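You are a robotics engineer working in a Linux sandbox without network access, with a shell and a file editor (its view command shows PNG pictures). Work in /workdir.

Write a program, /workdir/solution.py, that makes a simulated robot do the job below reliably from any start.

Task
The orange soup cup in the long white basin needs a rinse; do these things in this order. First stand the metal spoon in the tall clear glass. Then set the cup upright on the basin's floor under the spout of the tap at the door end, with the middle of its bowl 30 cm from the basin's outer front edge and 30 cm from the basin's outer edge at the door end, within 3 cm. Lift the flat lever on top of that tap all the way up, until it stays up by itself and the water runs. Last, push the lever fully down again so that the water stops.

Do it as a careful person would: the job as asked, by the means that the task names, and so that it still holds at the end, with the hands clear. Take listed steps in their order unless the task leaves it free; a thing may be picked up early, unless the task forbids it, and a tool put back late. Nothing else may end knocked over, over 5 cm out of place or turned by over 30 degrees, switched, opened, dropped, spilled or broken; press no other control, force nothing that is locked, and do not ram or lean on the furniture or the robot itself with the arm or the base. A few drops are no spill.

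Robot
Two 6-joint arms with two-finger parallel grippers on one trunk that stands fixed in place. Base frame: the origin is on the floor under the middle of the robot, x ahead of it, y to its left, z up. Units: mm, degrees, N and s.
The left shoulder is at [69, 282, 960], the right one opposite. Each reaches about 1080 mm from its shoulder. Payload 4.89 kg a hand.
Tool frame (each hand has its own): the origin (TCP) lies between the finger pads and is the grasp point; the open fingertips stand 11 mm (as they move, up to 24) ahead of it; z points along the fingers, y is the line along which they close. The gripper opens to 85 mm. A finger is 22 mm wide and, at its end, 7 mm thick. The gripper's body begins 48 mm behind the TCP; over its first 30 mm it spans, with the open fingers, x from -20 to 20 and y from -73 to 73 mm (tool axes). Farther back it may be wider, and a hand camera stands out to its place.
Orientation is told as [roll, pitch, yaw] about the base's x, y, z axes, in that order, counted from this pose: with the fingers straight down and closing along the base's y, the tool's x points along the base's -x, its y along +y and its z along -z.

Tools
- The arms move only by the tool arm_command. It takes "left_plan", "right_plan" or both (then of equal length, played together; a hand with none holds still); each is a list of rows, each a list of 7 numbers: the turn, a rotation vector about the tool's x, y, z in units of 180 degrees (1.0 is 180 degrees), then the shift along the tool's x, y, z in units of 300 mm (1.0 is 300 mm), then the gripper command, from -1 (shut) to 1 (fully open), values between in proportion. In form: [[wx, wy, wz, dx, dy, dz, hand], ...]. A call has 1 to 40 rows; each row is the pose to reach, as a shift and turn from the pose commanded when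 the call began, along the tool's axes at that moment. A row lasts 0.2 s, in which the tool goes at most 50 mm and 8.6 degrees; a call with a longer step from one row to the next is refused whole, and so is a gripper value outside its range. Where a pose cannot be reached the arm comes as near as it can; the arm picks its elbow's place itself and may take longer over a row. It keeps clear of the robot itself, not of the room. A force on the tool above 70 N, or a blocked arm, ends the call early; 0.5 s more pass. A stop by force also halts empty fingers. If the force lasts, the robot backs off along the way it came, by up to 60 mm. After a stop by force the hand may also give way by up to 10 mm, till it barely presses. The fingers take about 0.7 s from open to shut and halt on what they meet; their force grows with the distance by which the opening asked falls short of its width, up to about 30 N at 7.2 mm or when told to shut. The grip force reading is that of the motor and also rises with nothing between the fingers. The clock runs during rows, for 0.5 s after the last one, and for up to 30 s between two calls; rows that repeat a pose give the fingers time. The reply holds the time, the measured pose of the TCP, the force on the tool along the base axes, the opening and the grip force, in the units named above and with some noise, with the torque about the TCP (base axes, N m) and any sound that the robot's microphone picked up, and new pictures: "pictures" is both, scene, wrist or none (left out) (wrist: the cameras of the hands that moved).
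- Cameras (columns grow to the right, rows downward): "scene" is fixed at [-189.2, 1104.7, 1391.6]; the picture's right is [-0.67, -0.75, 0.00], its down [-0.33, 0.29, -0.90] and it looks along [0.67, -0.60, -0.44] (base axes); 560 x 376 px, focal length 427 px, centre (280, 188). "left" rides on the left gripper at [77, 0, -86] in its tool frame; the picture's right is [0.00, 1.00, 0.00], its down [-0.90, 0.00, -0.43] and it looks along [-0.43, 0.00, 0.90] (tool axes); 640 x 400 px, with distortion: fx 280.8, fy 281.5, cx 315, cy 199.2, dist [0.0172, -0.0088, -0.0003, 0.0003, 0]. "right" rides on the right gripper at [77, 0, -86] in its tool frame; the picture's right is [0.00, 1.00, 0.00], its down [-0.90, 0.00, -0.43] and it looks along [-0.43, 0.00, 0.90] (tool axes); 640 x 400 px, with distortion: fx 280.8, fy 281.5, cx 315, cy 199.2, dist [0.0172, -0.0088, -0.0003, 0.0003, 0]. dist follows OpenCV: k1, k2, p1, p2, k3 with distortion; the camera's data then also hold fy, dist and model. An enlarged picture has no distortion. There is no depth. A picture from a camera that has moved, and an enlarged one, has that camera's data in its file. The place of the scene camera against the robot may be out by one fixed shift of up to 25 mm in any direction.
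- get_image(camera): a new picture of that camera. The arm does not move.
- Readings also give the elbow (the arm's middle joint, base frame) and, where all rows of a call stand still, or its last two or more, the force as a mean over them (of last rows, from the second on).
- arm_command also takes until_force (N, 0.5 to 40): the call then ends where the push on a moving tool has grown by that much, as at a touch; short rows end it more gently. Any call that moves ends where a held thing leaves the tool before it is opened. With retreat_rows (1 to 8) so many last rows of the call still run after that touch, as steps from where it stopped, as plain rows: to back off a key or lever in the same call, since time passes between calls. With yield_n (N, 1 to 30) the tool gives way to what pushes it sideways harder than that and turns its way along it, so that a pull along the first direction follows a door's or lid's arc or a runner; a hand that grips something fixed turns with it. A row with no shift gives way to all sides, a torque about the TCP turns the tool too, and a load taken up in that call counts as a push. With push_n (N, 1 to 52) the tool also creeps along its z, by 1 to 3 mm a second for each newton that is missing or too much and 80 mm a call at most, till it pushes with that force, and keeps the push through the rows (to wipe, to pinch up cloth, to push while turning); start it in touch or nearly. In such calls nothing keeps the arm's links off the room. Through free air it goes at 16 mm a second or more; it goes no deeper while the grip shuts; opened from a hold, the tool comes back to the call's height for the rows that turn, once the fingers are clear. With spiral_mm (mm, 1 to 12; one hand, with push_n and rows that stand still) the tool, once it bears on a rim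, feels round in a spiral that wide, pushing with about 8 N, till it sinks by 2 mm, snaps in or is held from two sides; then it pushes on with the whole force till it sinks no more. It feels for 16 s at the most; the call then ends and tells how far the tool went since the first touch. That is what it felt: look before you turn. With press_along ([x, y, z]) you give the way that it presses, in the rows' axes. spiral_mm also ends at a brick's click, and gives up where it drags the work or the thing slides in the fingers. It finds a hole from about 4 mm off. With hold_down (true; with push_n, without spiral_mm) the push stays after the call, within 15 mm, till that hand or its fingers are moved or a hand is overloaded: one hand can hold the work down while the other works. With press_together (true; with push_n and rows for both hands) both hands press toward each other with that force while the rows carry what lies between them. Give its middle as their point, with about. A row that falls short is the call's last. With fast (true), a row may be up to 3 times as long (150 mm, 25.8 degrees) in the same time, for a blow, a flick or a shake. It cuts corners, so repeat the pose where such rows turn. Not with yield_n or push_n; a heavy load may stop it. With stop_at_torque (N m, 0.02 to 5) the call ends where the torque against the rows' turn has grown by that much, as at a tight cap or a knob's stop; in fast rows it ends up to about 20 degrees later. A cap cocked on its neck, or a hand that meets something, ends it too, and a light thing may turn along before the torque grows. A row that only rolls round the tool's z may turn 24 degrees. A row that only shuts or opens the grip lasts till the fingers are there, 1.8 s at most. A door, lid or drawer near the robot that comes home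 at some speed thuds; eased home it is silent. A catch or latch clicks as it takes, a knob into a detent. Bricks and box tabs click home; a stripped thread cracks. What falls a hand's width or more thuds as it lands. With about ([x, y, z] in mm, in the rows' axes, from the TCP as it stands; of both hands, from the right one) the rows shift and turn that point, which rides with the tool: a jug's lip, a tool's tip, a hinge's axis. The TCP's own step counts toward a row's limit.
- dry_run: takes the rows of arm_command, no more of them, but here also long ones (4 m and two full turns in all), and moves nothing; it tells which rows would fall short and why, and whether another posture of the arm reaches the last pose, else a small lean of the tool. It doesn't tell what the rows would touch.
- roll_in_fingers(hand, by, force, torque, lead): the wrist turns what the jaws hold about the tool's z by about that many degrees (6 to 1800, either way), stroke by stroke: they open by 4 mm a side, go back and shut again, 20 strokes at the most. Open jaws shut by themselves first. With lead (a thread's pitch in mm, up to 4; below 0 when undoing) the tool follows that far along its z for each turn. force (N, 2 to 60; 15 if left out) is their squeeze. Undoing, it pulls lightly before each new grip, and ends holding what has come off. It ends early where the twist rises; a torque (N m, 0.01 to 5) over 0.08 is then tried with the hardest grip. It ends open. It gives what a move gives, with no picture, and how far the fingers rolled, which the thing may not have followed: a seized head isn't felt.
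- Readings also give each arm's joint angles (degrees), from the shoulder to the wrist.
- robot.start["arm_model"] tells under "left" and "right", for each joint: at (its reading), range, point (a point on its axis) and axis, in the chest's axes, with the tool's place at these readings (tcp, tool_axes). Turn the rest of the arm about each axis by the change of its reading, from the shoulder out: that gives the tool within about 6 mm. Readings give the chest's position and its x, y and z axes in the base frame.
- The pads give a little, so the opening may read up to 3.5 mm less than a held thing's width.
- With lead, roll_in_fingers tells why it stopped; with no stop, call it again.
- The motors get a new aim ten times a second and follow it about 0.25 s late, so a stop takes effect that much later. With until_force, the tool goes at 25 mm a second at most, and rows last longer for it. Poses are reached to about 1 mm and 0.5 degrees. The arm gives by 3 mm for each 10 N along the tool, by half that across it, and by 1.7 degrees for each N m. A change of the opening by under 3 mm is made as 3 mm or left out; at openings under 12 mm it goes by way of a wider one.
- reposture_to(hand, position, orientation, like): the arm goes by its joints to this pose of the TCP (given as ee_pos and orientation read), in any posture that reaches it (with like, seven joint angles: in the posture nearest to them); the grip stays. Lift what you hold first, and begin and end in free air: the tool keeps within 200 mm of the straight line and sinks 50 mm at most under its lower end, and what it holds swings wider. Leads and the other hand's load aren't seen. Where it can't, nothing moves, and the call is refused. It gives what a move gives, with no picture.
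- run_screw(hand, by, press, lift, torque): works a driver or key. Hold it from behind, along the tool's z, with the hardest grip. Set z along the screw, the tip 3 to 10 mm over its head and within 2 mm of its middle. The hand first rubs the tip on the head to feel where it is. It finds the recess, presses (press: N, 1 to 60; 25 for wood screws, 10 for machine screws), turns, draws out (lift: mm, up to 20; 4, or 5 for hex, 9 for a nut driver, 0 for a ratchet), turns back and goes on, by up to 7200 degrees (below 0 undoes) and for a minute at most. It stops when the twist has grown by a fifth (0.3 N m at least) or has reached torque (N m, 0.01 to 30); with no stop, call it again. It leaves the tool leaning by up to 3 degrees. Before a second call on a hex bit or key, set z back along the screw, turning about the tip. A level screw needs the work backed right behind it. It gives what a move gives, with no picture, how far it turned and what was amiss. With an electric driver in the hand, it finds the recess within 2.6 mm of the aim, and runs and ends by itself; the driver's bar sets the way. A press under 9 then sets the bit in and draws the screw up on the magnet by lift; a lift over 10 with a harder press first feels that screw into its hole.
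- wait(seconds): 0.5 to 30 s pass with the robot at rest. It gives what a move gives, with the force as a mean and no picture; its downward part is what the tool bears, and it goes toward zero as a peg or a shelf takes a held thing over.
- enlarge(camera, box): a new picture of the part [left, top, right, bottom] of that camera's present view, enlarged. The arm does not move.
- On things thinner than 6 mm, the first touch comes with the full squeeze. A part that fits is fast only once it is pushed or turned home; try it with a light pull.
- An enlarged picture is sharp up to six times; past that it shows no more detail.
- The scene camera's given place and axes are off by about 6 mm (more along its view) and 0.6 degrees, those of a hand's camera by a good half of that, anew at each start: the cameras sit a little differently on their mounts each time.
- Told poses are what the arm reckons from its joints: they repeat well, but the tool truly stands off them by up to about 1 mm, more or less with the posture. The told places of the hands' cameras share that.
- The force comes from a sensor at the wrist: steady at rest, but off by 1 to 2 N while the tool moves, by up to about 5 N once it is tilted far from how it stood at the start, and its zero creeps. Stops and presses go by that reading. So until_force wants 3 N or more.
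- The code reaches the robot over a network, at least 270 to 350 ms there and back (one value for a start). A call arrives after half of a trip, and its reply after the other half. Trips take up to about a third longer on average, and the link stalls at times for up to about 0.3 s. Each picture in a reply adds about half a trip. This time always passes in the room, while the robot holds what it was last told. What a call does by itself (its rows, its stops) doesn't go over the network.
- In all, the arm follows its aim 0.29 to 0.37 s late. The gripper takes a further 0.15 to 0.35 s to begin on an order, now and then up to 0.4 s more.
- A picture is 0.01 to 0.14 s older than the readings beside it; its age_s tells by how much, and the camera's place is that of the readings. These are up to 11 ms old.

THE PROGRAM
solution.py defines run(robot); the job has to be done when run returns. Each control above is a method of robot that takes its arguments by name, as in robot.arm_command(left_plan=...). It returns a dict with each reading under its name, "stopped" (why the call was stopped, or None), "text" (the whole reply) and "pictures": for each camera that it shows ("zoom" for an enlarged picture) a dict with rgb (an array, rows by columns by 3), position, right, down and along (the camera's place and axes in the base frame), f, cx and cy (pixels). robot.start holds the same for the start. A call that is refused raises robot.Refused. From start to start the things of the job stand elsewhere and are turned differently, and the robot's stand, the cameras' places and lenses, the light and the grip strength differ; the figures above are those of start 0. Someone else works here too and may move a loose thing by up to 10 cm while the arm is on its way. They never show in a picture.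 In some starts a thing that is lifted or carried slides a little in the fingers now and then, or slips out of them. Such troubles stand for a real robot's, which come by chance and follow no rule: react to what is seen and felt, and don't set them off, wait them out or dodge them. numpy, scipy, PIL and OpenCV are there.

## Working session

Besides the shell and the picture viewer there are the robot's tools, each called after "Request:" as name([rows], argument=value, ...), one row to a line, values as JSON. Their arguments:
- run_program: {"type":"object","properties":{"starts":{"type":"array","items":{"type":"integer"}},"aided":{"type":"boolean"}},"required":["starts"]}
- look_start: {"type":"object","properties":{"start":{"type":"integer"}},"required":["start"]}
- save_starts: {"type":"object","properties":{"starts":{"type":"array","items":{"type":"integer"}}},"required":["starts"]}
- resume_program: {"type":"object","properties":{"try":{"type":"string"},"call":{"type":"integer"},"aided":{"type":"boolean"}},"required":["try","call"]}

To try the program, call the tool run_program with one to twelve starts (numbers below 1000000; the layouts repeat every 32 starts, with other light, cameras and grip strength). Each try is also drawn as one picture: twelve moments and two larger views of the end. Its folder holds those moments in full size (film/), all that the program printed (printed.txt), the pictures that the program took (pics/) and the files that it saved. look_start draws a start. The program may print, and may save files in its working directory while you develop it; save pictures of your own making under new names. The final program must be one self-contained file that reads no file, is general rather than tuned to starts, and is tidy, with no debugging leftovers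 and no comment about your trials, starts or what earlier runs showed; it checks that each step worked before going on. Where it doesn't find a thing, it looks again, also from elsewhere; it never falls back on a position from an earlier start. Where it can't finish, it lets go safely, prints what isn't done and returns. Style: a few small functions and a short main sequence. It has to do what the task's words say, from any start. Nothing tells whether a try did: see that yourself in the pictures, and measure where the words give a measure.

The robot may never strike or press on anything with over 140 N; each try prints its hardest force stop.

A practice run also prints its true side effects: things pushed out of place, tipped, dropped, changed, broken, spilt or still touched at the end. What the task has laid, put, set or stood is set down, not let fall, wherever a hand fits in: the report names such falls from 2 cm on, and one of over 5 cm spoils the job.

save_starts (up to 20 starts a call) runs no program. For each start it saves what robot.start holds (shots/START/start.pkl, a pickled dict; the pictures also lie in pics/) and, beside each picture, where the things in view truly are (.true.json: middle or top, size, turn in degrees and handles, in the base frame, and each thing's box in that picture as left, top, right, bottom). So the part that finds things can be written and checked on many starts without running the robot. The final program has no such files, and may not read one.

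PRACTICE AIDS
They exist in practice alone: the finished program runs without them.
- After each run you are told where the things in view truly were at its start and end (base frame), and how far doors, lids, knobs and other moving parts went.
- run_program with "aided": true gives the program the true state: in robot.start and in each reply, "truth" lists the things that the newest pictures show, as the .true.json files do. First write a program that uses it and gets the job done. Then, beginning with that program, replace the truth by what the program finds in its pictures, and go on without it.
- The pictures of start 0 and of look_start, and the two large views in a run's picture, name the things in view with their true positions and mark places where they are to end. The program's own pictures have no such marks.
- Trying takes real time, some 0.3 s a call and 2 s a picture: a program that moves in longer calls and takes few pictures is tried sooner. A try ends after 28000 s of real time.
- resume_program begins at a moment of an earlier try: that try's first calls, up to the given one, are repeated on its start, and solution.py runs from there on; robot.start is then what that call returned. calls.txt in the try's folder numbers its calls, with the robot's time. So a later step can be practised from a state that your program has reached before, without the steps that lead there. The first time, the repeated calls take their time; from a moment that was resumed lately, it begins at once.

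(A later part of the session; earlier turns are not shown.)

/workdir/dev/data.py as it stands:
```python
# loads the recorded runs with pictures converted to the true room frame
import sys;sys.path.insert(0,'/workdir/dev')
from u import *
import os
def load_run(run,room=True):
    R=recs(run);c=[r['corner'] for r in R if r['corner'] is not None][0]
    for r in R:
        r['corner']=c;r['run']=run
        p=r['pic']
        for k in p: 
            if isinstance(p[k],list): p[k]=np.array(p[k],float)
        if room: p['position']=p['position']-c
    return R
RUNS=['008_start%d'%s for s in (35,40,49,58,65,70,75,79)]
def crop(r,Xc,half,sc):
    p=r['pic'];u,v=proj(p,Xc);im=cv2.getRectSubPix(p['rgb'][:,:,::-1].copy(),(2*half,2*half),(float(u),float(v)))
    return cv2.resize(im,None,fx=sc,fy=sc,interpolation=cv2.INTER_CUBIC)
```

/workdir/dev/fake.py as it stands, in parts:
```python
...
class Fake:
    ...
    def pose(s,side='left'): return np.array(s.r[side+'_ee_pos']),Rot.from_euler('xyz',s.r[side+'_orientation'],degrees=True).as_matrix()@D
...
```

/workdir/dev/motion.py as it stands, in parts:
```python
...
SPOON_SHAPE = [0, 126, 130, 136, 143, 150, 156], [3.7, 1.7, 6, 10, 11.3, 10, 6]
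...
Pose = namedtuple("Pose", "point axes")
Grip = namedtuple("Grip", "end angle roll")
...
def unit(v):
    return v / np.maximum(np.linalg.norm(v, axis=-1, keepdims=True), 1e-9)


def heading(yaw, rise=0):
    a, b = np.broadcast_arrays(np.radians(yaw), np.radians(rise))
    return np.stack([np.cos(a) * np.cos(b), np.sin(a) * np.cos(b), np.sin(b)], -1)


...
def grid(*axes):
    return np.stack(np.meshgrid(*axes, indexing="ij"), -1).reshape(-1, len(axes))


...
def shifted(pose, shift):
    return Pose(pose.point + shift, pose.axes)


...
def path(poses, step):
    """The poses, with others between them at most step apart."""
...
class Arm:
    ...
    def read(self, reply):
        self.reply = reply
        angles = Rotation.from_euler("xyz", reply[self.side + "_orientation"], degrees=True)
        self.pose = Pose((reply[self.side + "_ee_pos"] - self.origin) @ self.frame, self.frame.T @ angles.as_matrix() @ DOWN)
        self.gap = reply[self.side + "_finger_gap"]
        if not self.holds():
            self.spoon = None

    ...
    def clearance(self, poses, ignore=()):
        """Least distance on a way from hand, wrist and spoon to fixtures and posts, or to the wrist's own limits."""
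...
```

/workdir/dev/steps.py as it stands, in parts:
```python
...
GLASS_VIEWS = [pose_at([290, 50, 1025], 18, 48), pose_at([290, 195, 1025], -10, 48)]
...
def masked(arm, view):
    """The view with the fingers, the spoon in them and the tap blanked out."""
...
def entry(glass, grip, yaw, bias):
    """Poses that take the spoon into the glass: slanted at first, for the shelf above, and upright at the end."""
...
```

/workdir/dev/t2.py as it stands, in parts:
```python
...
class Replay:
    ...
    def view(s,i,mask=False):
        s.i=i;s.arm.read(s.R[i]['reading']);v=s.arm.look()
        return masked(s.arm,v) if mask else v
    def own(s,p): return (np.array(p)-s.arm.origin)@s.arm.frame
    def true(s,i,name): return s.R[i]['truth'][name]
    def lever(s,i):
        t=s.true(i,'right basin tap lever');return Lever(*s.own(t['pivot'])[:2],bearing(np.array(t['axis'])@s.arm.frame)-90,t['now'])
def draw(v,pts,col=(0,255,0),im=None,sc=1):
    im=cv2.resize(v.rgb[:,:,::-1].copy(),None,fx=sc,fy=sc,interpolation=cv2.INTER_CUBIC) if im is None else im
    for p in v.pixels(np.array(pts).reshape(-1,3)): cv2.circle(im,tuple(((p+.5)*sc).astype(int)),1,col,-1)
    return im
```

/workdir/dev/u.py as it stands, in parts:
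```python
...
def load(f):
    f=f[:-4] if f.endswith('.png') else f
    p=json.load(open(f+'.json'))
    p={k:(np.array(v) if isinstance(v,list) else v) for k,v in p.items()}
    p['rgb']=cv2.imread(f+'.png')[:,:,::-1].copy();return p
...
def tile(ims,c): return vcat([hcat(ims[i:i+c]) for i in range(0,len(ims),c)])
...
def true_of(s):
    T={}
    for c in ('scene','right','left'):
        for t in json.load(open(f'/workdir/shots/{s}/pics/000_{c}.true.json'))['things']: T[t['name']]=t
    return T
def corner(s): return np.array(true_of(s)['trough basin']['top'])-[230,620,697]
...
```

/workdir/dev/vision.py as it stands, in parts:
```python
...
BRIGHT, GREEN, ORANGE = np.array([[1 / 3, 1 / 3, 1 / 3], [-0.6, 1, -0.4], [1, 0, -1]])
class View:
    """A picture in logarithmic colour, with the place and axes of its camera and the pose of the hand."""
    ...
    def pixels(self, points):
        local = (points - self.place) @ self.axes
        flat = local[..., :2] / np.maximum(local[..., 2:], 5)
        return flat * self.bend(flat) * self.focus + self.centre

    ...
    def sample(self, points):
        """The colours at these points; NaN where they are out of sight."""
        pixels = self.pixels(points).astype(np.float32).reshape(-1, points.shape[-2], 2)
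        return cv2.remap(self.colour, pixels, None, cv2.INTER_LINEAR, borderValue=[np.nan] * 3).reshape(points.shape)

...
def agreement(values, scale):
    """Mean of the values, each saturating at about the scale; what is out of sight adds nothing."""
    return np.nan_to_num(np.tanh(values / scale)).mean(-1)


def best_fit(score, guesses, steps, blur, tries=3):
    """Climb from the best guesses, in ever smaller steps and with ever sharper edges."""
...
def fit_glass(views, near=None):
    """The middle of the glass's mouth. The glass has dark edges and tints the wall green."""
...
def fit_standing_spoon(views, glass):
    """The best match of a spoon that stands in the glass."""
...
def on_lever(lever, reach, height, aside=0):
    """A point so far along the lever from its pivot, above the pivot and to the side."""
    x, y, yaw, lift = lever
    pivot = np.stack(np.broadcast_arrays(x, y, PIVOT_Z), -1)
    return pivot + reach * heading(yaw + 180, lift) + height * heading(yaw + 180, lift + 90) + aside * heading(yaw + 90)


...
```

View /workdir/runs/017_start110/film.png

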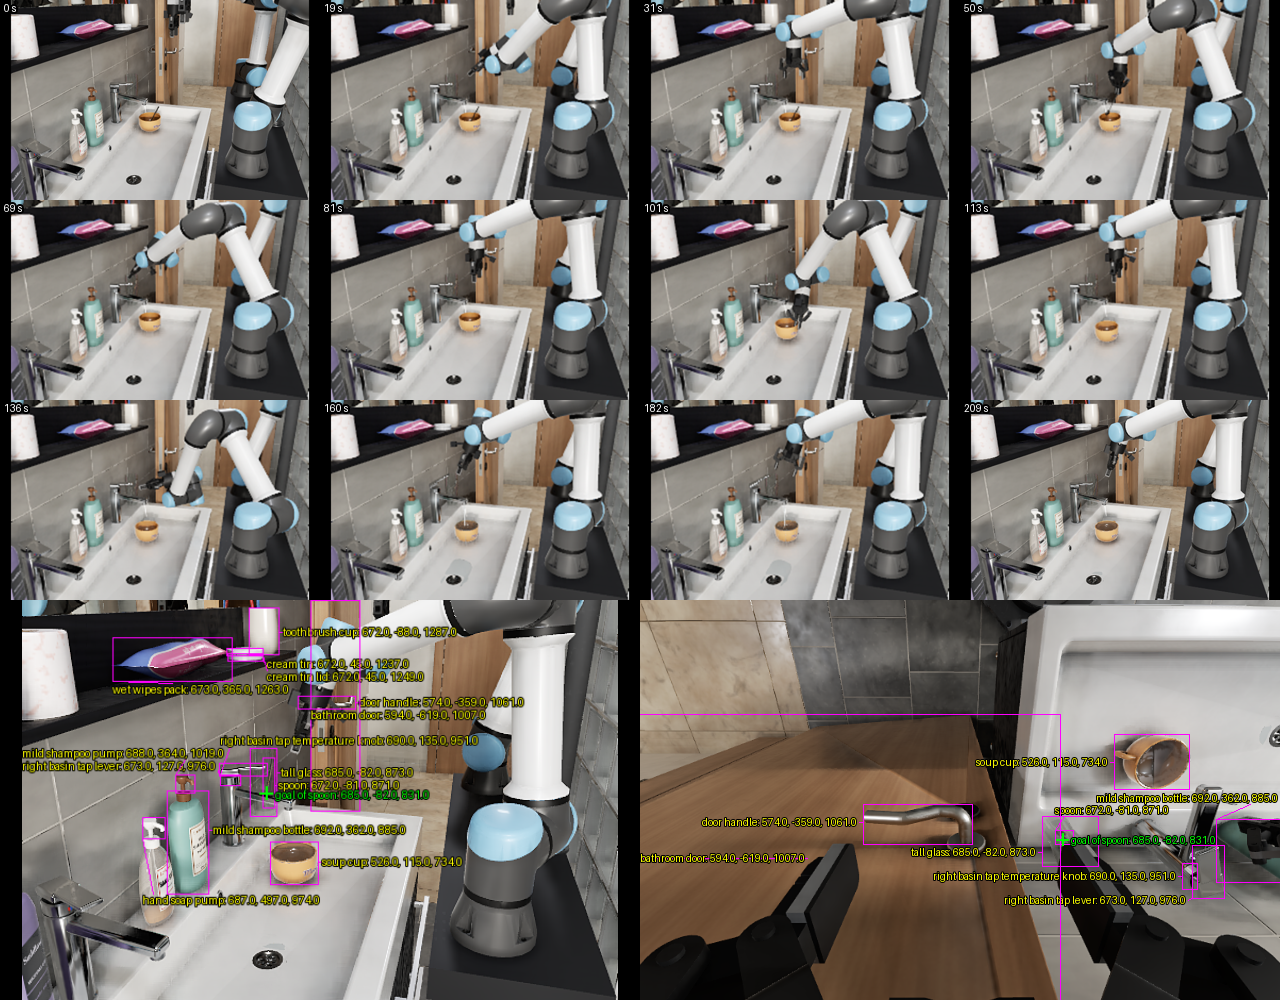

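```bash
cd /workdir && grep -n -B6 -A3 -m1 "hardest press" runs/017_start40/log.txt | cut -c1-240; grep -l "hardest press" runs/*/log.txt; for f in $(grep -l "hardest press" runs/*/log.txt); do echo $f; grep -B1 -m1 "hardest press" $f | cut -c1-220; done
```

```text
83-  = fit_glass [490.65, 257.05, 968.0, 0.21] cpu 0.1
84-  . arm 112.6 [633.5, 67.6, 969.7] [-0.5, -39.3, 50.2] F [0.5, -1.0, -0.5] gap 6.8 elb 230.0 -67.9  
85-  # pic 23 
86-  = fit_glass [450.76, 239.82, 968.0, 0.14] cpu 0.0
87-  = fit_glass [428.19, 222.05, 968.0, 0.18] cpu 0.1
88-  . arm 114.8 [633.6, 67.6, 969.9] [-0.1, -39.0, 49.9] F [0.6, -0.5, -0.3] gap 12.2 elb 230.0 -67.9  
89:  . arm 116.4 [626.8, 63.0, 999.2] [0.6, -38.9, 49.5] F [0.4, -0.4, 0.1] gap 12.2 elb 219.0 -67.9  ['the left forearm leant on something, up to 43 N', 'hardest press of base, trunk or arm so far: 42 N']
90-  . arm 119.0 [472.4, -122.7, 1029.1] [-0.6, -48.6, 18.6] F [-0.7, -0.1, 0.5] gap 12.2 elb 159.1 -67.9  ['the left forearm leant on something, up to 48 N', 'hardest press of base, trunk or arm so far: 48 N']
91-  . arm 120.9 [472.4, -122.7, 1029.1] [-0.7, -48.7, 18.5] F [-0.8, -0.1, 0.5] gap 85.1 elb 159.1 -67.9  ['hardest press of base, trunk or arm so far: 48 N']
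92-  # pic 24 
runs/017_start40/log.txt
runs/017_start40/log.txt
  . arm 114.8 [633.6, 67.6, 969.9] [-0.1, -39.0, 49.9] F [0.6, -0.5, -0.3] gap 12.2 elb 230.0 -67.9  
  . arm 116.4 [626.8, 63.0, 999.2] [0.6, -38.9, 49.5] F [0.4, -0.4, 0.1] gap 12.2 elb 219.0 -67.9  ['the left forearm leant on something, up to 43 N', 'hardest press of base, trunk or arm so far: 42 N']
```

```bash
cd /workdir && cat > /tmp/a.py <<'E'
exec(open('/workdir/dev/t2.py').read())
from u import *
r=Replay('017_start110')
ims=[]
for i in (23,24,25,26):
    v=r.view(i);L=r.lever(i);print(i,L)
    pts=[on_lever(L,a,h,w) for a in np.linspace(50,97,6) for h in (8,14) for w in (-17,17)]
    im=draw(v,pts,sc=3);c=v.pixels(on_lever(L,60,11)[None])[0]*3
    im0=cv2.resize(v.rgb[:,:,::-1].copy(),None,fx=3,fy=3,interpolation=cv2.INTER_CUBIC)
    x0,y0=int(np.clip(c[0]-300,0,1920-600)),int(np.clip(c[1]-250,0,1200-500))
    ims.append(im[y0:y0+500,x0:x0+600])
cv2.imwrite('/tmp/m.png',tile(ims,2))
E
python /tmp/a.py
```

```text
23 Lever(x=np.float64(471.45571049781387), y=np.float64(310.9879267923726), yaw=np.float64(22.268524339206394), lift=28.0)
24 Lever(x=np.float64(471.45571049781387), y=np.float64(310.9879267923726), yaw=np.float64(22.268524339206394), lift=28.0)
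25 Lever(x=np.float64(471.45571049781387), y=np.float64(310.9879267923726), yaw=np.float64(25.580928278729147), lift=25.2)
26 Lever(x=np.float64(471.45571049781387), y=np.float64(310.9879267923726), yaw=np.float64(25.580928278729147), lift=25.2)
```

View /tmp/m.png

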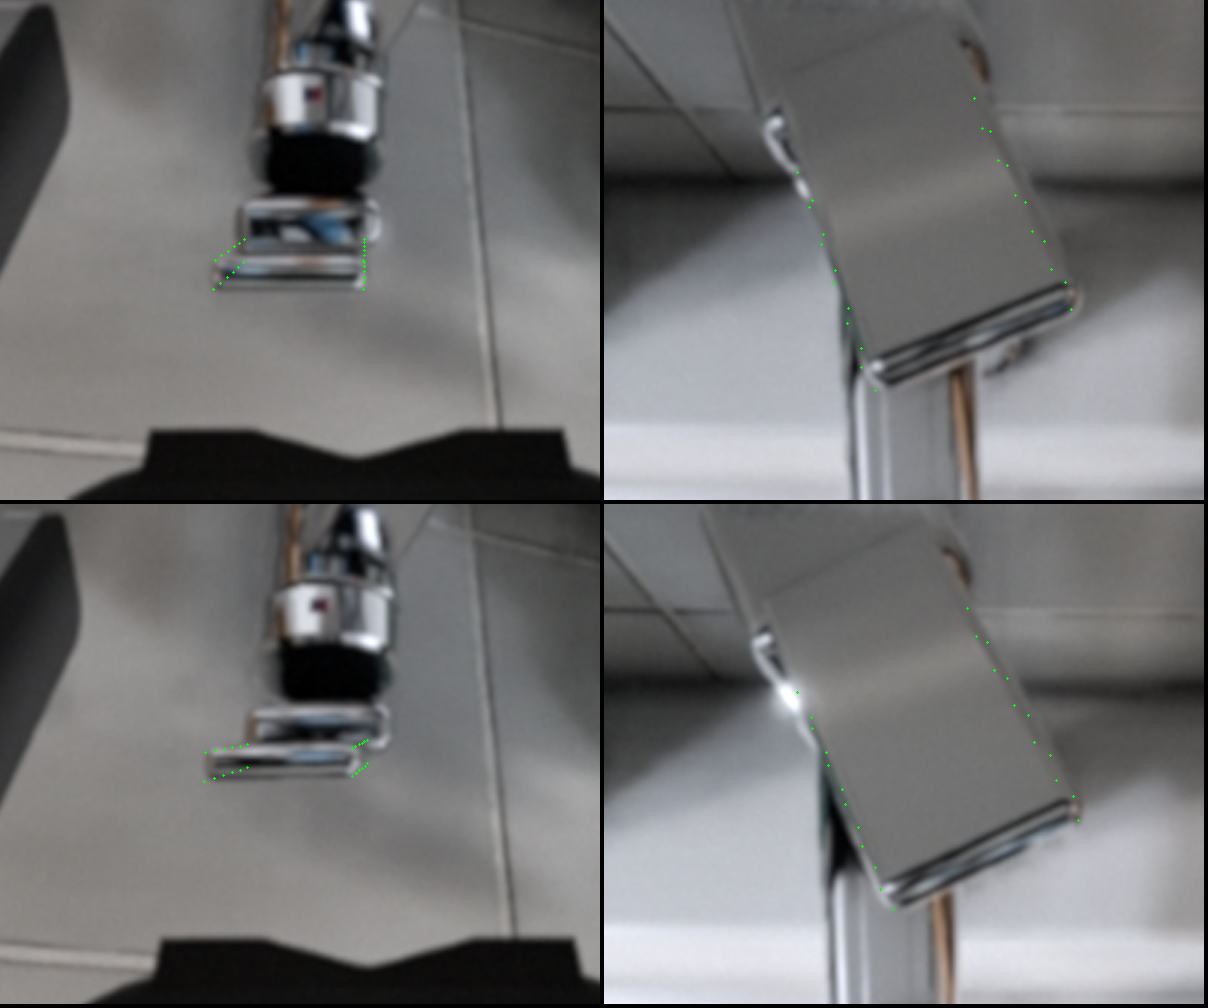

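```bash
cd /workdir && sed -n 66,92p runs/017_start40/log.txt | cut -c1-160; cat dev/kin.py; cat > /tmp/a.py <<'E'
exec(open('/workdir/dev/t2.py').read())
r=Replay('017_start40');a=r.arm
r.view(23);a.opening=12
print(r.R[23]['reading'])
for p,o in [([633.6, 67.6, 969.9],[-0.1, -39.0, 49.9]),([626.8, 63.0, 999.2],[0.6, -38.9, 49.5])]:
    a.read({'left_ee_pos':np.array(p),'left_orientation':o,'left_finger_gap':12})
    print(a.pose.point,a.clearance([a.pose]))
grip=Grip(np.array([-4.78,0,6.06]),39.13,0);a.spoon=grip;a.opening=0
glass=np.array([453.4,240.6,968])
for yaw in (0,10,-10,20,30,40,50,60):
    for bias in (0,8):
        w=entry(glass,grip,yaw,bias)
        print(yaw,bias,[round(a.clearance([p],['spoon','glass'])) for p in w],round(a.clearance([shifted(w[-1],35*Z-8*heading(yaw))],['spoon','glass'])))
E
python /tmp/a.py
```

```text
  # pic 20 
  = fit_spoon [290.99, 113.84, 802.13, 0.21, 0.78, -0.58, 0.49] cpu 1.0
  . arm 87.7 [471.4, -58.5, 848.9] [-0.1, 9.2, -105.4] F [0.6, -0.4, 0.1] gap 30.4 elb 224.1 -67.9  
  . arm 90.2 [473.0, -52.1, 810.0] [-0.2, 9.2, -105.4] F [0.4, 0.0, 0.5] gap 30.4 elb 238.9 -67.9  
  . arm 92.0 [473.0, -52.2, 810.2] [-0.2, 9.2, -105.4] F [0.4, 0.0, 0.1] gap 7.2 elb 238.9 -67.9  
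  . arm 93.9 [473.0, -52.7, 900.2] [-0.2, 9.5, -104.9] F [0.4, -0.3, -0.2] gap 6.8 elb 205.9 -67.9  
  . arm 97.1 [459.0, -11.9, 980.5] [31.4, -15.5, -54.5] F [-0.6, -0.5, -0.6] gap 6.8 elb 125.8 -67.9  
  . arm 100.2 [444.2, 29.1, 1059.7] [0.2, -64.9, 4.8] F [-1.6, -0.3, 0.2] gap 6.8 elb 114.1 -67.9  
  # pic 21 
  = fit_held_spoon [-4.78, 0.0, 6.06, 39.13, 0.0, 0.57] cpu 0.1
  = fit_glass [449.45, 239.94, 968.0, 0.14] cpu 0.0
  = fit_glass [484.84, 241.23, 968.0, 0.17] cpu 0.1
  . arm 102.7 [479.5, 28.3, 1123.3] [-0.4, -71.1, 15.1] F [-1.6, 0.1, 0.5] gap 6.8 elb 121.8 -67.9  
  . arm 105.9 [555.8, 41.9, 1084.5] [1.2, -70.4, 18.1] F [-0.5, 0.3, 0.5] gap 6.8 elb 174.0 -67.9  
  . arm 109.0 [595.8, 40.0, 1037.0] [-0.3, -59.5, 37.5] F [-0.5, -0.6, 0.3] gap 6.8 elb 195.9 -67.9  
  # pic 22 
  = fit_glass [460.93, 244.19, 968.0, 0.19] cpu 0.0
  = fit_glass [490.65, 257.05, 968.0, 0.21] cpu 0.1
  . arm 112.6 [633.5, 67.6, 969.7] [-0.5, -39.3, 50.2] F [0.5, -1.0, -0.5] gap 6.8 elb 230.0 -67.9  
  # pic 23 
  = fit_glass [450.76, 239.82, 968.0, 0.14] cpu 0.0
  = fit_glass [428.19, 222.05, 968.0, 0.18] cpu 0.1
  . arm 114.8 [633.6, 67.6, 969.9] [-0.1, -39.0, 49.9] F [0.6, -0.5, -0.3] gap 12.2 elb 230.0 -67.9  
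  . arm 116.4 [626.8, 63.0, 999.2] [0.6, -38.9, 49.5] F [0.4, -0.4, 0.1] gap 12.2 elb 219.0 -67.9  ['the left forearm leant on something, up to 43 N', 'hardest 
  . arm 119.0 [472.4, -122.7, 1029.1] [-0.6, -48.6, 18.6] F [-0.7, -0.1, 0.5] gap 12.2 elb 159.1 -67.9  ['the left forearm leant on something, up to 48 N', 'har
  . arm 120.9 [472.4, -122.7, 1029.1] [-0.7, -48.7, 18.5] F [-0.8, -0.1, 0.5] gap 85.1 elb 159.1 -67.9  ['hardest press of base, trunk or arm so far: 48 N']
  # pic 24 
import pickle,numpy as np
from scipy.spatial.transform import Rotation as Rot
from scipy.optimize import least_squares
M=pickle.load(open('/workdir/shots/0/start.pkl','rb'))['arm_model']['left'];D=np.diag([-1.,1,-1])
def fk(q):
    R=np.eye(3);t=np.zeros(3);pts=[]
    for at,p,a,v in zip(M['at'],M['point'],M['axis'],q):
        p=np.array(p);pts.append(R@p+t+[0,0,960]);r=Rot.from_rotvec(np.radians(v-at)*np.array(a)).as_matrix()
        t=t+R@(p-r@p);R=R@r
    return R@M['tcp']+t+[0,0,960],R@np.array(M['tool_axes']).T,np.array(pts)
def ik(p,o,q0=(43,20,0,100,150,140,60)):
    Rg=Rot.from_euler('xyz',o,degrees=True).as_matrix()@D if np.ndim(o)==1 else o
    def f(q):
        a,R,_=fk(q);return np.r_[a-p,200*Rot.from_matrix(R.T@Rg).as_rotvec(),q[2]]
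    return least_squares(f,q0).x
def seg(p,a,b):
    s=np.clip((p-a)@(b-a)/((b-a)@(b-a)),0,1);return np.linalg.norm(p-a-s*(b-a)),s
{'t': 112.6, 'left_ee_pos': [633.5, 67.6, 969.7], 'left_orientation': [-0.5, -39.3, 50.2], 'left_wrist_force': [0.5, -1.0, -0.5], 'left_wrist_torque': [0.13, 0.03, 0.12], 'left_finger_gap': 6.8, 'left_grip_force': 36.6, 'left_joint angles': [33.1, 29.3, 0.0, 88.8, 124.1, 128.9, 81.0], 'left_elbow': [230.0, 301.0, 1331.0], 'right_ee_pos': [399.9, -330.0, 1290.1], 'right_orientation': [-0.1, -0.2, 0.0], 'right_wrist_force': [0.3, 0.4, -0.5], 'right_wrist_torque': [-0.06, 0.03, 0.01], 'right_finger_gap': 85.1, 'right_grip_force': 0.1, 'right_joint angles': [-7.5, -17.8, 0.0, 82.6, 64.9, 90.0, -7.5], 'right_elbow': [-67.9, -396.0, 1364.9]}
[452.44 240.3  969.9 ] -0.24651334261951519
[445.65 235.68 999.2 ] -10.882305197042303
0 0 [64, 69, 70, 65, 51, 36, 21, 5, -3, -10] 5
0 8 [71, 76, 77, 65, 51, 36, 21, 5, -3, -10] 5
10 0 [61, 66, 68, 68, 53, 38, 23, 7, 0, -10] 5
10 8 [69, 74, 75, 68, 53, 39, 23, 8, 0, -10] 5
-10 0 [61, 66, 68, 65, 50, 35, 20, 4, -4, -10] 6
-10 8 [69, 74, 75, 65, 50, 35, 20, 4, -4, -10] 6
20 0 [58, 63, 65, 70, 55, 41, 25, 10, 3, -10] 6
20 8 [66, 71, 72, 71, 56, 42, 26, 11, 3, -10] 6
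30 0 [58, 63, 64, 68, 57, 43, 27, 12, 4, -7] 7
30 8 [66, 71, 71, 72, 59, 45, 30, 14, 4, -7] 7
40 0 [58, 63, 64, 66, 59, 45, 30, 15, 5, -3] 3
40 8 [66, 71, 70, 71, 61, 48, 33, 17, 6, -3] 3
50 0 [58, 63, 63, 64, 60, 48, 33, 17, 7, 1] -12
50 8 [66, 71, 69, 69, 63, 51, 36, 21, 8, 1] -12
60 0 [58, 63, 62, 59, 56, 50, 18, -10, -7, -8] -36
60 8 [66, 71, 68, 56, 59, 53, 18, -10, -7, -8] -36
```

```bash
cd /workdir && cat dev/data.py; cat > /tmp/a.py <<'E'
exec(open('/workdir/dev/t2.py').read())
import glob
def near(a,P): return np.linalg.norm(a.pose.point-P.point)<6 and abs(a.pose.axes-P.axes).max()<.06
for d in sorted(glob.glob('/workdir/runs/009_*')+glob.glob('/workdir/runs/01[67]_*')):
    run=d.split('/')[-1]
    r=Replay(run);a=r.arm;n=0;seenpos=0
    for i in range(3,len(r.R)-1):
        a.read(r.R[i]['reading'])
        if not near(a,GLASS_VIEWS[0]) or a.gap<11: continue
        a.opening=85
        V=[r.view(i,True),r.view(i+1,True)]
        g=r.own(r.true(i+1,'tall glass')['centre']);g[2]=968
        sp=r.own(r.true(i+1,'spoon')['centre'])
        f,q=fit_glass(V)
        others=[fit_glass(V,np.array([x,y,968.])) for x in (440,460,480) for y in range(20,270,12)]
        wrong=max(qq for ff,qq in others if np.linalg.norm(ff-g)>20 and 420<ff[0]<500)
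        print(run,i,g[:2].round(),'err',(f-g)[:2].round(1),'q %.2f wrong %.2f'%(q,wrong),'spoon in' if sp[2]>850 else 'no','%.2f'%fit_standing_spoon(V,f)[1],flush=True)
E
python /tmp/a.py
```

```text
# loads the recorded runs with pictures converted to the true room frame
import sys;sys.path.insert(0,'/workdir/dev')
from u import *
import os
def load_run(run,room=True):
    R=recs(run);c=[r['corner'] for r in R if r['corner'] is not None][0]
    for r in R:
        r['corner']=c;r['run']=run
        p=r['pic']
        for k in p: 
            if isinstance(p[k],list): p[k]=np.array(p[k],float)
        if room: p['position']=p['position']-c
    return R
RUNS=['008_start%d'%s for s in (35,40,49,58,65,70,75,79)]
def crop(r,Xc,half,sc):
    p=r['pic'];u,v=proj(p,Xc);im=cv2.getRectSubPix(p['rgb'][:,:,::-1].copy(),(2*half,2*half),(float(u),float(v)))
    return cv2.resize(im,None,fx=sc,fy=sc,interpolation=cv2.INTER_CUBIC)
009_start35 3 [482.  45.] err [ 0.8 -2.1] q 0.50 wrong 0.23 no 0.16
009_start35 14 [482.  45.] err [ 0.9 -2. ] q 0.48 wrong 0.30 spoon in 0.31
009_start40 3 [454. 241.] err [-1.  -1.2] q 0.19 wrong 0.15 no 0.10
009_start40 14 [454. 241.] err [-0.4 -0.9] q 0.18 wrong 0.13 spoon in 0.33
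009_start43 3 [456. 224.] err [-0.4 -1.7] q 0.35 wrong 0.20 no 0.13
009_start43 14 [456. 224.] err [-1.3 -2. ] q 0.39 wrong 0.19 spoon in 0.45
009_start49 3 [450.  30.] err [1.4 1.4] q 0.51 wrong 0.32 no 0.13
009_start49 14 [450.  30.] err [0.8 1.4] q 0.50 wrong 0.32 spoon in 0.38
009_start75 3 [454. 225.] err [ 1.1 -1.6] q 0.37 wrong 0.15 no 0.13
009_start75 14 [454. 225.] err [ 1.1 -1.3] q 0.37 wrong 0.21 spoon in 0.43
009_start79 3 [469.  99.] err [0.4 2.4] q 0.55 wrong 0.24 no 0.11
009_start79 14 [469.  99.] err [0.5 2. ] q 0.60 wrong 0.24 spoon in 0.62
016_start105 3 [477. 203.] err [ 2.  -0.5] q 0.46 wrong 0.18 no 0.12
016_start110 3 [456.  90.] err [1.5 0.1] q 0.49 wrong 0.14 no 0.09
016_start110 12 [456.  90.] err [ 0.4 -0.1] q 0.49 wrong 0.27 no 0.09
016_start110 21 [456.  90.] err [0.7 0.1] q 0.49 wrong 0.16 no 0.10
016_start117 3 [472. 223.] err [ 3.8 -0.5] q 0.34 wrong 0.16 no 0.12
016_start123 3 [479.  48.] err [1.8 0.5] q 0.56 wrong 0.19 no 0.09
016_start126 3 [452. 100.] err [ 0.8 -0.2] q 0.51 wrong 0.19 no 0.11
016_start40 3 [454. 242.] err [-1.5 -1. ] q 0.19 wrong 0.17 no 0.11
016_start65 3 [470. 167.] err [ 2.3 -0.6] q 0.50 wrong 0.20 no 0.17
016_start72 3 [454. 238.] err [1.4 0.3] q 0.22 wrong 0.15 no 0.10
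016_start81 3 [449.  36.] err [0.2 0.8] q 0.52 wrong 0.27 no 0.11
016_start85 3 [470. 225.] err [ 1.3 -1.5] q 0.35 wrong 0.20 no 0.20
016_start91 3 [477.  42.] err [2.2 0.9] q 0.50 wrong 0.24 no 0.20
016_start99 3 [482.  40.] err [0.5 0.9] q 0.51 wrong 0.24 no 0.19
017_start110 3 [456.  89.] err [ 1.1 -0.2] q 0.45 wrong 0.17 no 0.09
017_start110 15 [456.  89.] err [1.6 0.1] q 0.41 wrong 0.22 spoon in 0.39
017_start40 3 [454. 242.] err [-0.3 -0.8] q 0.20 wrong 0.16 no 0.11
017_start40 12 [454. 242.] err [-0.3 -0.9] q 0.19 wrong 0.16 no 0.13
017_start40 24 [454. 242.] err [ 0.7 -0.9] q 0.19 wrong 0.17 spoon in 0.51
017_start99 3 [483.  40.] err [0.8 0.8] q 0.51 wrong 0.22 no 0.17
017_start99 15 [483.  40.] err [0.7 0.7] q 0.51 wrong 0.26 spoon in 0.31
```

```bash
cd /workdir && cat > /tmp/a.py <<'E'
exec(open('/workdir/dev/t2.py').read())
from u import *
ims=[]
for run,idx in [('017_start40',(24,25)),('017_start99',(15,16))]:
    r=Replay(run);r.arm.opening=85
    for i in idx:
        v=r.view(i,True);g=r.own(r.true(i,'tall glass')['centre']);g[2]=890
        im=v.rgb[:,:,::-1].copy();im[np.isnan(v.colour[...,0])]=(im[np.isnan(v.colour[...,0])]*[.6,.6,1]).astype(np.uint8)
        c=v.pixels(g[None])[0]
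        ims.append(cv2.resize(cv2.getRectSubPix(im,(200,200),tuple(map(float,c))),None,fx=3,fy=3,interpolation=cv2.INTER_CUBIC))
cv2.imwrite('/tmp/m.png',tile(ims,2))
E
python /tmp/a.py
```

```text
(no output)
```

View /tmp/m.png

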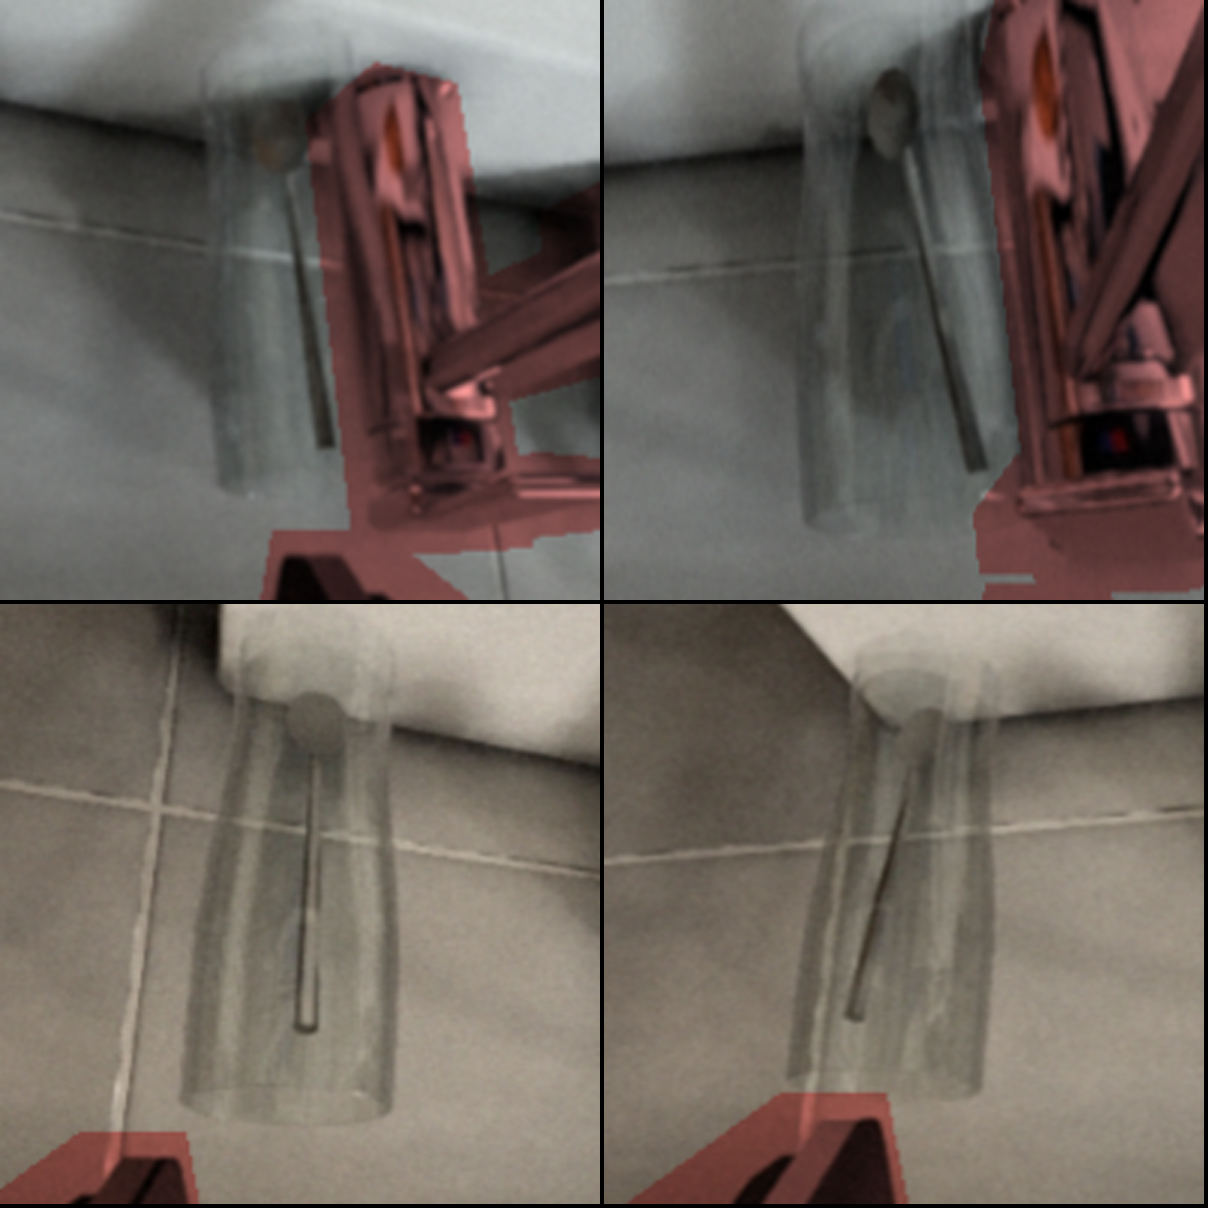

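```bash
cd /workdir && cat > /tmp/mk.py <<'E'
exec(open('/workdir/dev/t2.py').read())
import glob
def near(a,P): return np.linalg.norm(a.pose.point-P.point)<6 and abs(a.pose.axes-P.axes).max()<.06
out=[]
for d in sorted(glob.glob('/workdir/runs/009_*')+glob.glob('/workdir/runs/01[67]_*')):
    run=d.split('/')[-1]
    r=Replay(run);a=r.arm
    for i in range(3,len(r.R)-1):
        a.read(r.R[i]['reading'])
        if not near(a,GLASS_VIEWS[0]) or a.gap<11: continue
        g=r.own(r.true(i+1,'tall glass')['centre']);g[2]=968
        sp=r.own(r.true(i+1,'spoon')['centre'])
        vs=[]
        for j in (i,i+1):
            v=r.view(j);vs.append((r.R[j]['pic'],v.place,v.axes,tuple(v.hand),a.gap))
        out.append((run,i,g,sp[2]>850,vs))
pickle.dump(out,open('/tmp/glassset.pkl','wb'))
E
python /tmp/mk.py
cat > /tmp/a.py <<'E'
exec(open('/workdir/dev/t2.py').read())
S=pickle.load(open('/tmp/glassset.pkl','rb'))
class A: spoon=None
def views(vs):
    o=[]
    for pic,pl,ax,h,gap in vs:
        A.gap=gap;o.append(masked(A,View(pic,pl,ax,Pose(*h))))
    return o
def standing(views,glass,sc=.25,off=3,comb=np.min,n=126):
    along=np.arange(4,n,6)[:,None];half=np.interp(along,*SPOON_SHAPE)
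    def score(guesses,blur):
        end, tip = glass + np.insert(guesses[:, :2], 2, -18, 1), glass + np.insert(guesses[:, 2:], 2, -174, 1)
        inside = (np.hypot(*guesses.T[:2]) < 37) & (np.hypot(*guesses.T[2:]) < 20)
        d=unit(tip-end)[:,None];P=end[:,None]+along*d;sc_=[]
        for v in views:
            ac=unit(np.cross(d,P-v.place))
            b=[v.sample(P+k*ac)@BRIGHT for k in (-half-off-blur,-.7*half,0,.7*half,half+off+blur)]
            sc_.append(agreement(np.minimum(b[0],b[4])-np.min(b[1:4],0),sc))
        return inside*comb(sc_,0)
    return best_fit(score, grid(*[np.arange(-36, 37, 4)] * 2, *[np.arange(-16, 17, 8)] * 2), [2, 2, 4, 4], 1)
for run,i,g,pos,vs in S:
    V=views(vs);f,q=fit_glass(V)
    print(run,i,g[:2].round(),'POS' if pos else '   ','%.2f'%fit_standing_spoon(V,f)[1],['%.2f'%standing(V,f,*k)[1] for k in [(.25,2,np.min),(.25,2,np.mean),(.5,2,np.mean),(.25,1,np.mean)]],flush=True)
E
python /tmp/a.py
```

```text
009_start35 3 [482.  45.]     0.16 ['0.12', '0.11', '0.05', '0.13']
009_start35 14 [482.  45.] POS 0.31 ['0.62', '0.67', '0.43', '0.62']
009_start40 3 [454. 241.]     0.10 ['0.12', '0.15', '0.08', '0.12']
009_start40 14 [454. 241.] POS 0.33 ['0.42', '0.48', '0.27', '0.57']
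009_start43 3 [456. 224.]     0.13 ['0.33', '0.34', '0.18', '0.25']
009_start43 14 [456. 224.] POS 0.45 ['0.53', '0.60', '0.40', '0.53']
009_start49 3 [450.  30.]     0.13 ['0.18', '0.37', '0.21', '0.30']
009_start49 14 [450.  30.] POS 0.38 ['0.76', '0.78', '0.58', '0.76']
009_start75 3 [454. 225.]     0.13 ['0.29', '0.29', '0.16', '0.22']
009_start75 14 [454. 225.] POS 0.43 ['0.42', '0.50', '0.35', '0.44']
009_start79 3 [469.  99.]     0.11 ['0.16', '0.22', '0.12', '0.15']
009_start79 14 [469.  99.] POS 0.62 ['0.92', '0.94', '0.79', '0.93']
016_start105 3 [477. 203.]     0.12 ['0.22', '0.26', '0.14', '0.21']
016_start110 3 [456.  90.]     0.09 ['0.09', '0.19', '0.10', '0.16']
016_start110 12 [456.  90.]     0.09 ['0.32', '0.33', '0.17', '0.26']
016_start110 21 [456.  90.]     0.10 ['0.32', '0.33', '0.17', '0.25']
016_start117 3 [472. 223.]     0.12 ['0.08', '0.19', '0.10', '0.16']
016_start123 3 [479.  48.]     0.09 ['0.17', '0.21', '0.11', '0.20']
016_start126 3 [452. 100.]     0.11 ['0.18', '0.20', '0.12', '0.17']
016_start40 3 [454. 242.]     0.11 ['0.10', '0.17', '0.09', '0.15']
016_start65 3 [470. 167.]     0.17 ['0.17', '0.20', '0.11', '0.16']
016_start72 3 [454. 238.]     0.10 ['0.17', '0.21', '0.11', '0.14']
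016_start81 3 [449.  36.]     0.11 ['0.21', '0.24', '0.13', '0.20']
016_start85 3 [470. 225.]     0.20 ['0.30', '0.33', '0.18', '0.25']
016_start91 3 [477.  42.]     0.20 ['0.34', '0.37', '0.20', '0.29']
016_start99 3 [482.  40.]     0.19 ['0.24', '0.29', '0.16', '0.24']
017_start110 3 [456.  89.]     0.09 ['0.08', '0.20', '0.11', '0.18']
017_start110 15 [456.  89.] POS 0.39 ['0.52', '0.67', '0.52', '0.63']
017_start40 3 [454. 242.]     0.11 ['0.11', '0.16', '0.08', '0.14']
017_start40 12 [454. 242.]     0.13 ['0.10', '0.17', '0.09', '0.13']
017_start40 24 [454. 242.] POS 0.51 ['0.68', '0.76', '0.57', '0.75']
017_start99 3 [483.  40.]     0.17 ['0.20', '0.24', '0.13', '0.21']
017_start99 15 [483.  40.] POS 0.31 ['0.64', '0.69', '0.45', '0.69']
```

```bash
cd /workdir && cat > /tmp/a.py <<'E'
exec(open('/workdir/dev/t2.py').read())
S=pickle.load(open('/tmp/glassset.pkl','rb'))
class A: spoon=None
def views(vs):
    o=[]
    for pic,pl,ax,h,gap in vs:
        A.gap=gap;o.append(masked(A,View(pic,pl,ax,Pose(*h))))
    return o
for run,i,g,pos,vs in S:
    if g[1]<220: continue
    V=views(vs);f,q=fit_glass(V)
    others=[fit_glass(V,np.array([x,y,968.])) for x in (440,460,480) for y in range(20,270,12)]
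    W=sorted([(round(qq,2),tuple(ff[:2].round().astype(int).tolist())) for ff,qq in others if np.linalg.norm(ff-g)>8 and 420<ff[0]<500])[::-1]
    W=list(dict.fromkeys(W))[:4]
    print(run,i,g[:2].round(),'%.2f'%q,[(float(a),b) for a,b in W],flush=True)
E
python /tmp/a.py; python - <<'E'
import sys;sys.path.insert(0,'/workdir/dev')
from u import *
print(sorted([(tuple((np.array(true_of(n)['tall glass']['centre'])-corner(n))[1::-1].round().astype(int).tolist()),n) for n in range(32)]))
E
```

```text
009_start40 3 [454. 241.] 0.19 [(0.15, (482, 259)), (0.12, (471, 240)), (0.11, (483, 24)), (0.11, (477, 257))]
009_start40 14 [454. 241.] 0.18 [(0.13, (484, 260)), (0.12, (486, 24)), (0.11, (474, 240)), (0.11, (443, 178))]
009_start43 3 [456. 224.] 0.35 [(0.2, (435, 211)), (0.16, (471, 224)), (0.14, (482, 218)), (0.14, (480, 237))]
009_start43 14 [456. 224.] 0.39 [(0.22, (446, 219)), (0.19, (465, 189)), (0.18, (471, 222)), (0.17, (485, 240))]
009_start75 3 [454. 225.] 0.37 [(0.18, (471, 225)), (0.15, (484, 241)), (0.13, (431, 209)), (0.12, (436, 31))]
009_start75 14 [454. 225.] 0.37 [(0.21, (466, 189)), (0.18, (471, 225)), (0.17, (433, 161)), (0.16, (487, 206))]
016_start117 3 [472. 223.] 0.34 [(0.16, (453, 211)), (0.16, (432, 200)), (0.13, (458, 200)), (0.13, (447, 218))]
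016_start40 3 [454. 242.] 0.19 [(0.17, (481, 260)), (0.12, (471, 240)), (0.11, (485, 25)), (0.11, (456, 74))]
016_start72 3 [454. 238.] 0.22 [(0.15, (482, 237)), (0.15, (436, 226)), (0.14, (473, 250)), (0.13, (489, 21))]
016_start85 3 [470. 225.] 0.35 [(0.2, (431, 201)), (0.19, (461, 219)), (0.17, (440, 219)), (0.17, (438, 218))]
017_start40 3 [454. 242.] 0.20 [(0.16, (481, 260)), (0.12, (472, 240)), (0.12, (471, 240)), (0.11, (485, 24))]
017_start40 12 [454. 242.] 0.19 [(0.16, (481, 259)), (0.12, (489, 24)), (0.12, (471, 240)), (0.11, (460, 27))]
017_start40 24 [454. 242.] 0.19 [(0.17, (488, 230)), (0.16, (482, 259)), (0.15, (467, 211)), (0.13, (456, 202))]
[((35, 448), 17), ((39, 482), 3), ((45, 479), 27), ((69, 452), 6), ((73, 458), 19), ((83, 456), 20), ((88, 455), 14), ((89, 467), 18), ((92, 460), 23), ((93, 482), 31), ((94, 482), 0), ((97, 470), 15), ((100, 451), 30), ((101, 480), 28), ((104, 471), 16), ((115, 467), 7), ((118, 477), 22), ((120, 446), 26), ((120, 459), 5), ((140, 460), 4), ((140, 475), 13), ((143, 458), 2), ((149, 478), 25), ((155, 444), 12), ((165, 471), 1), ((169, 474), 24), ((189, 462), 29), ((197, 466), 10), ((201, 478), 9), ((220, 456), 11), ((222, 470), 21), ((239, 455), 8)]
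```

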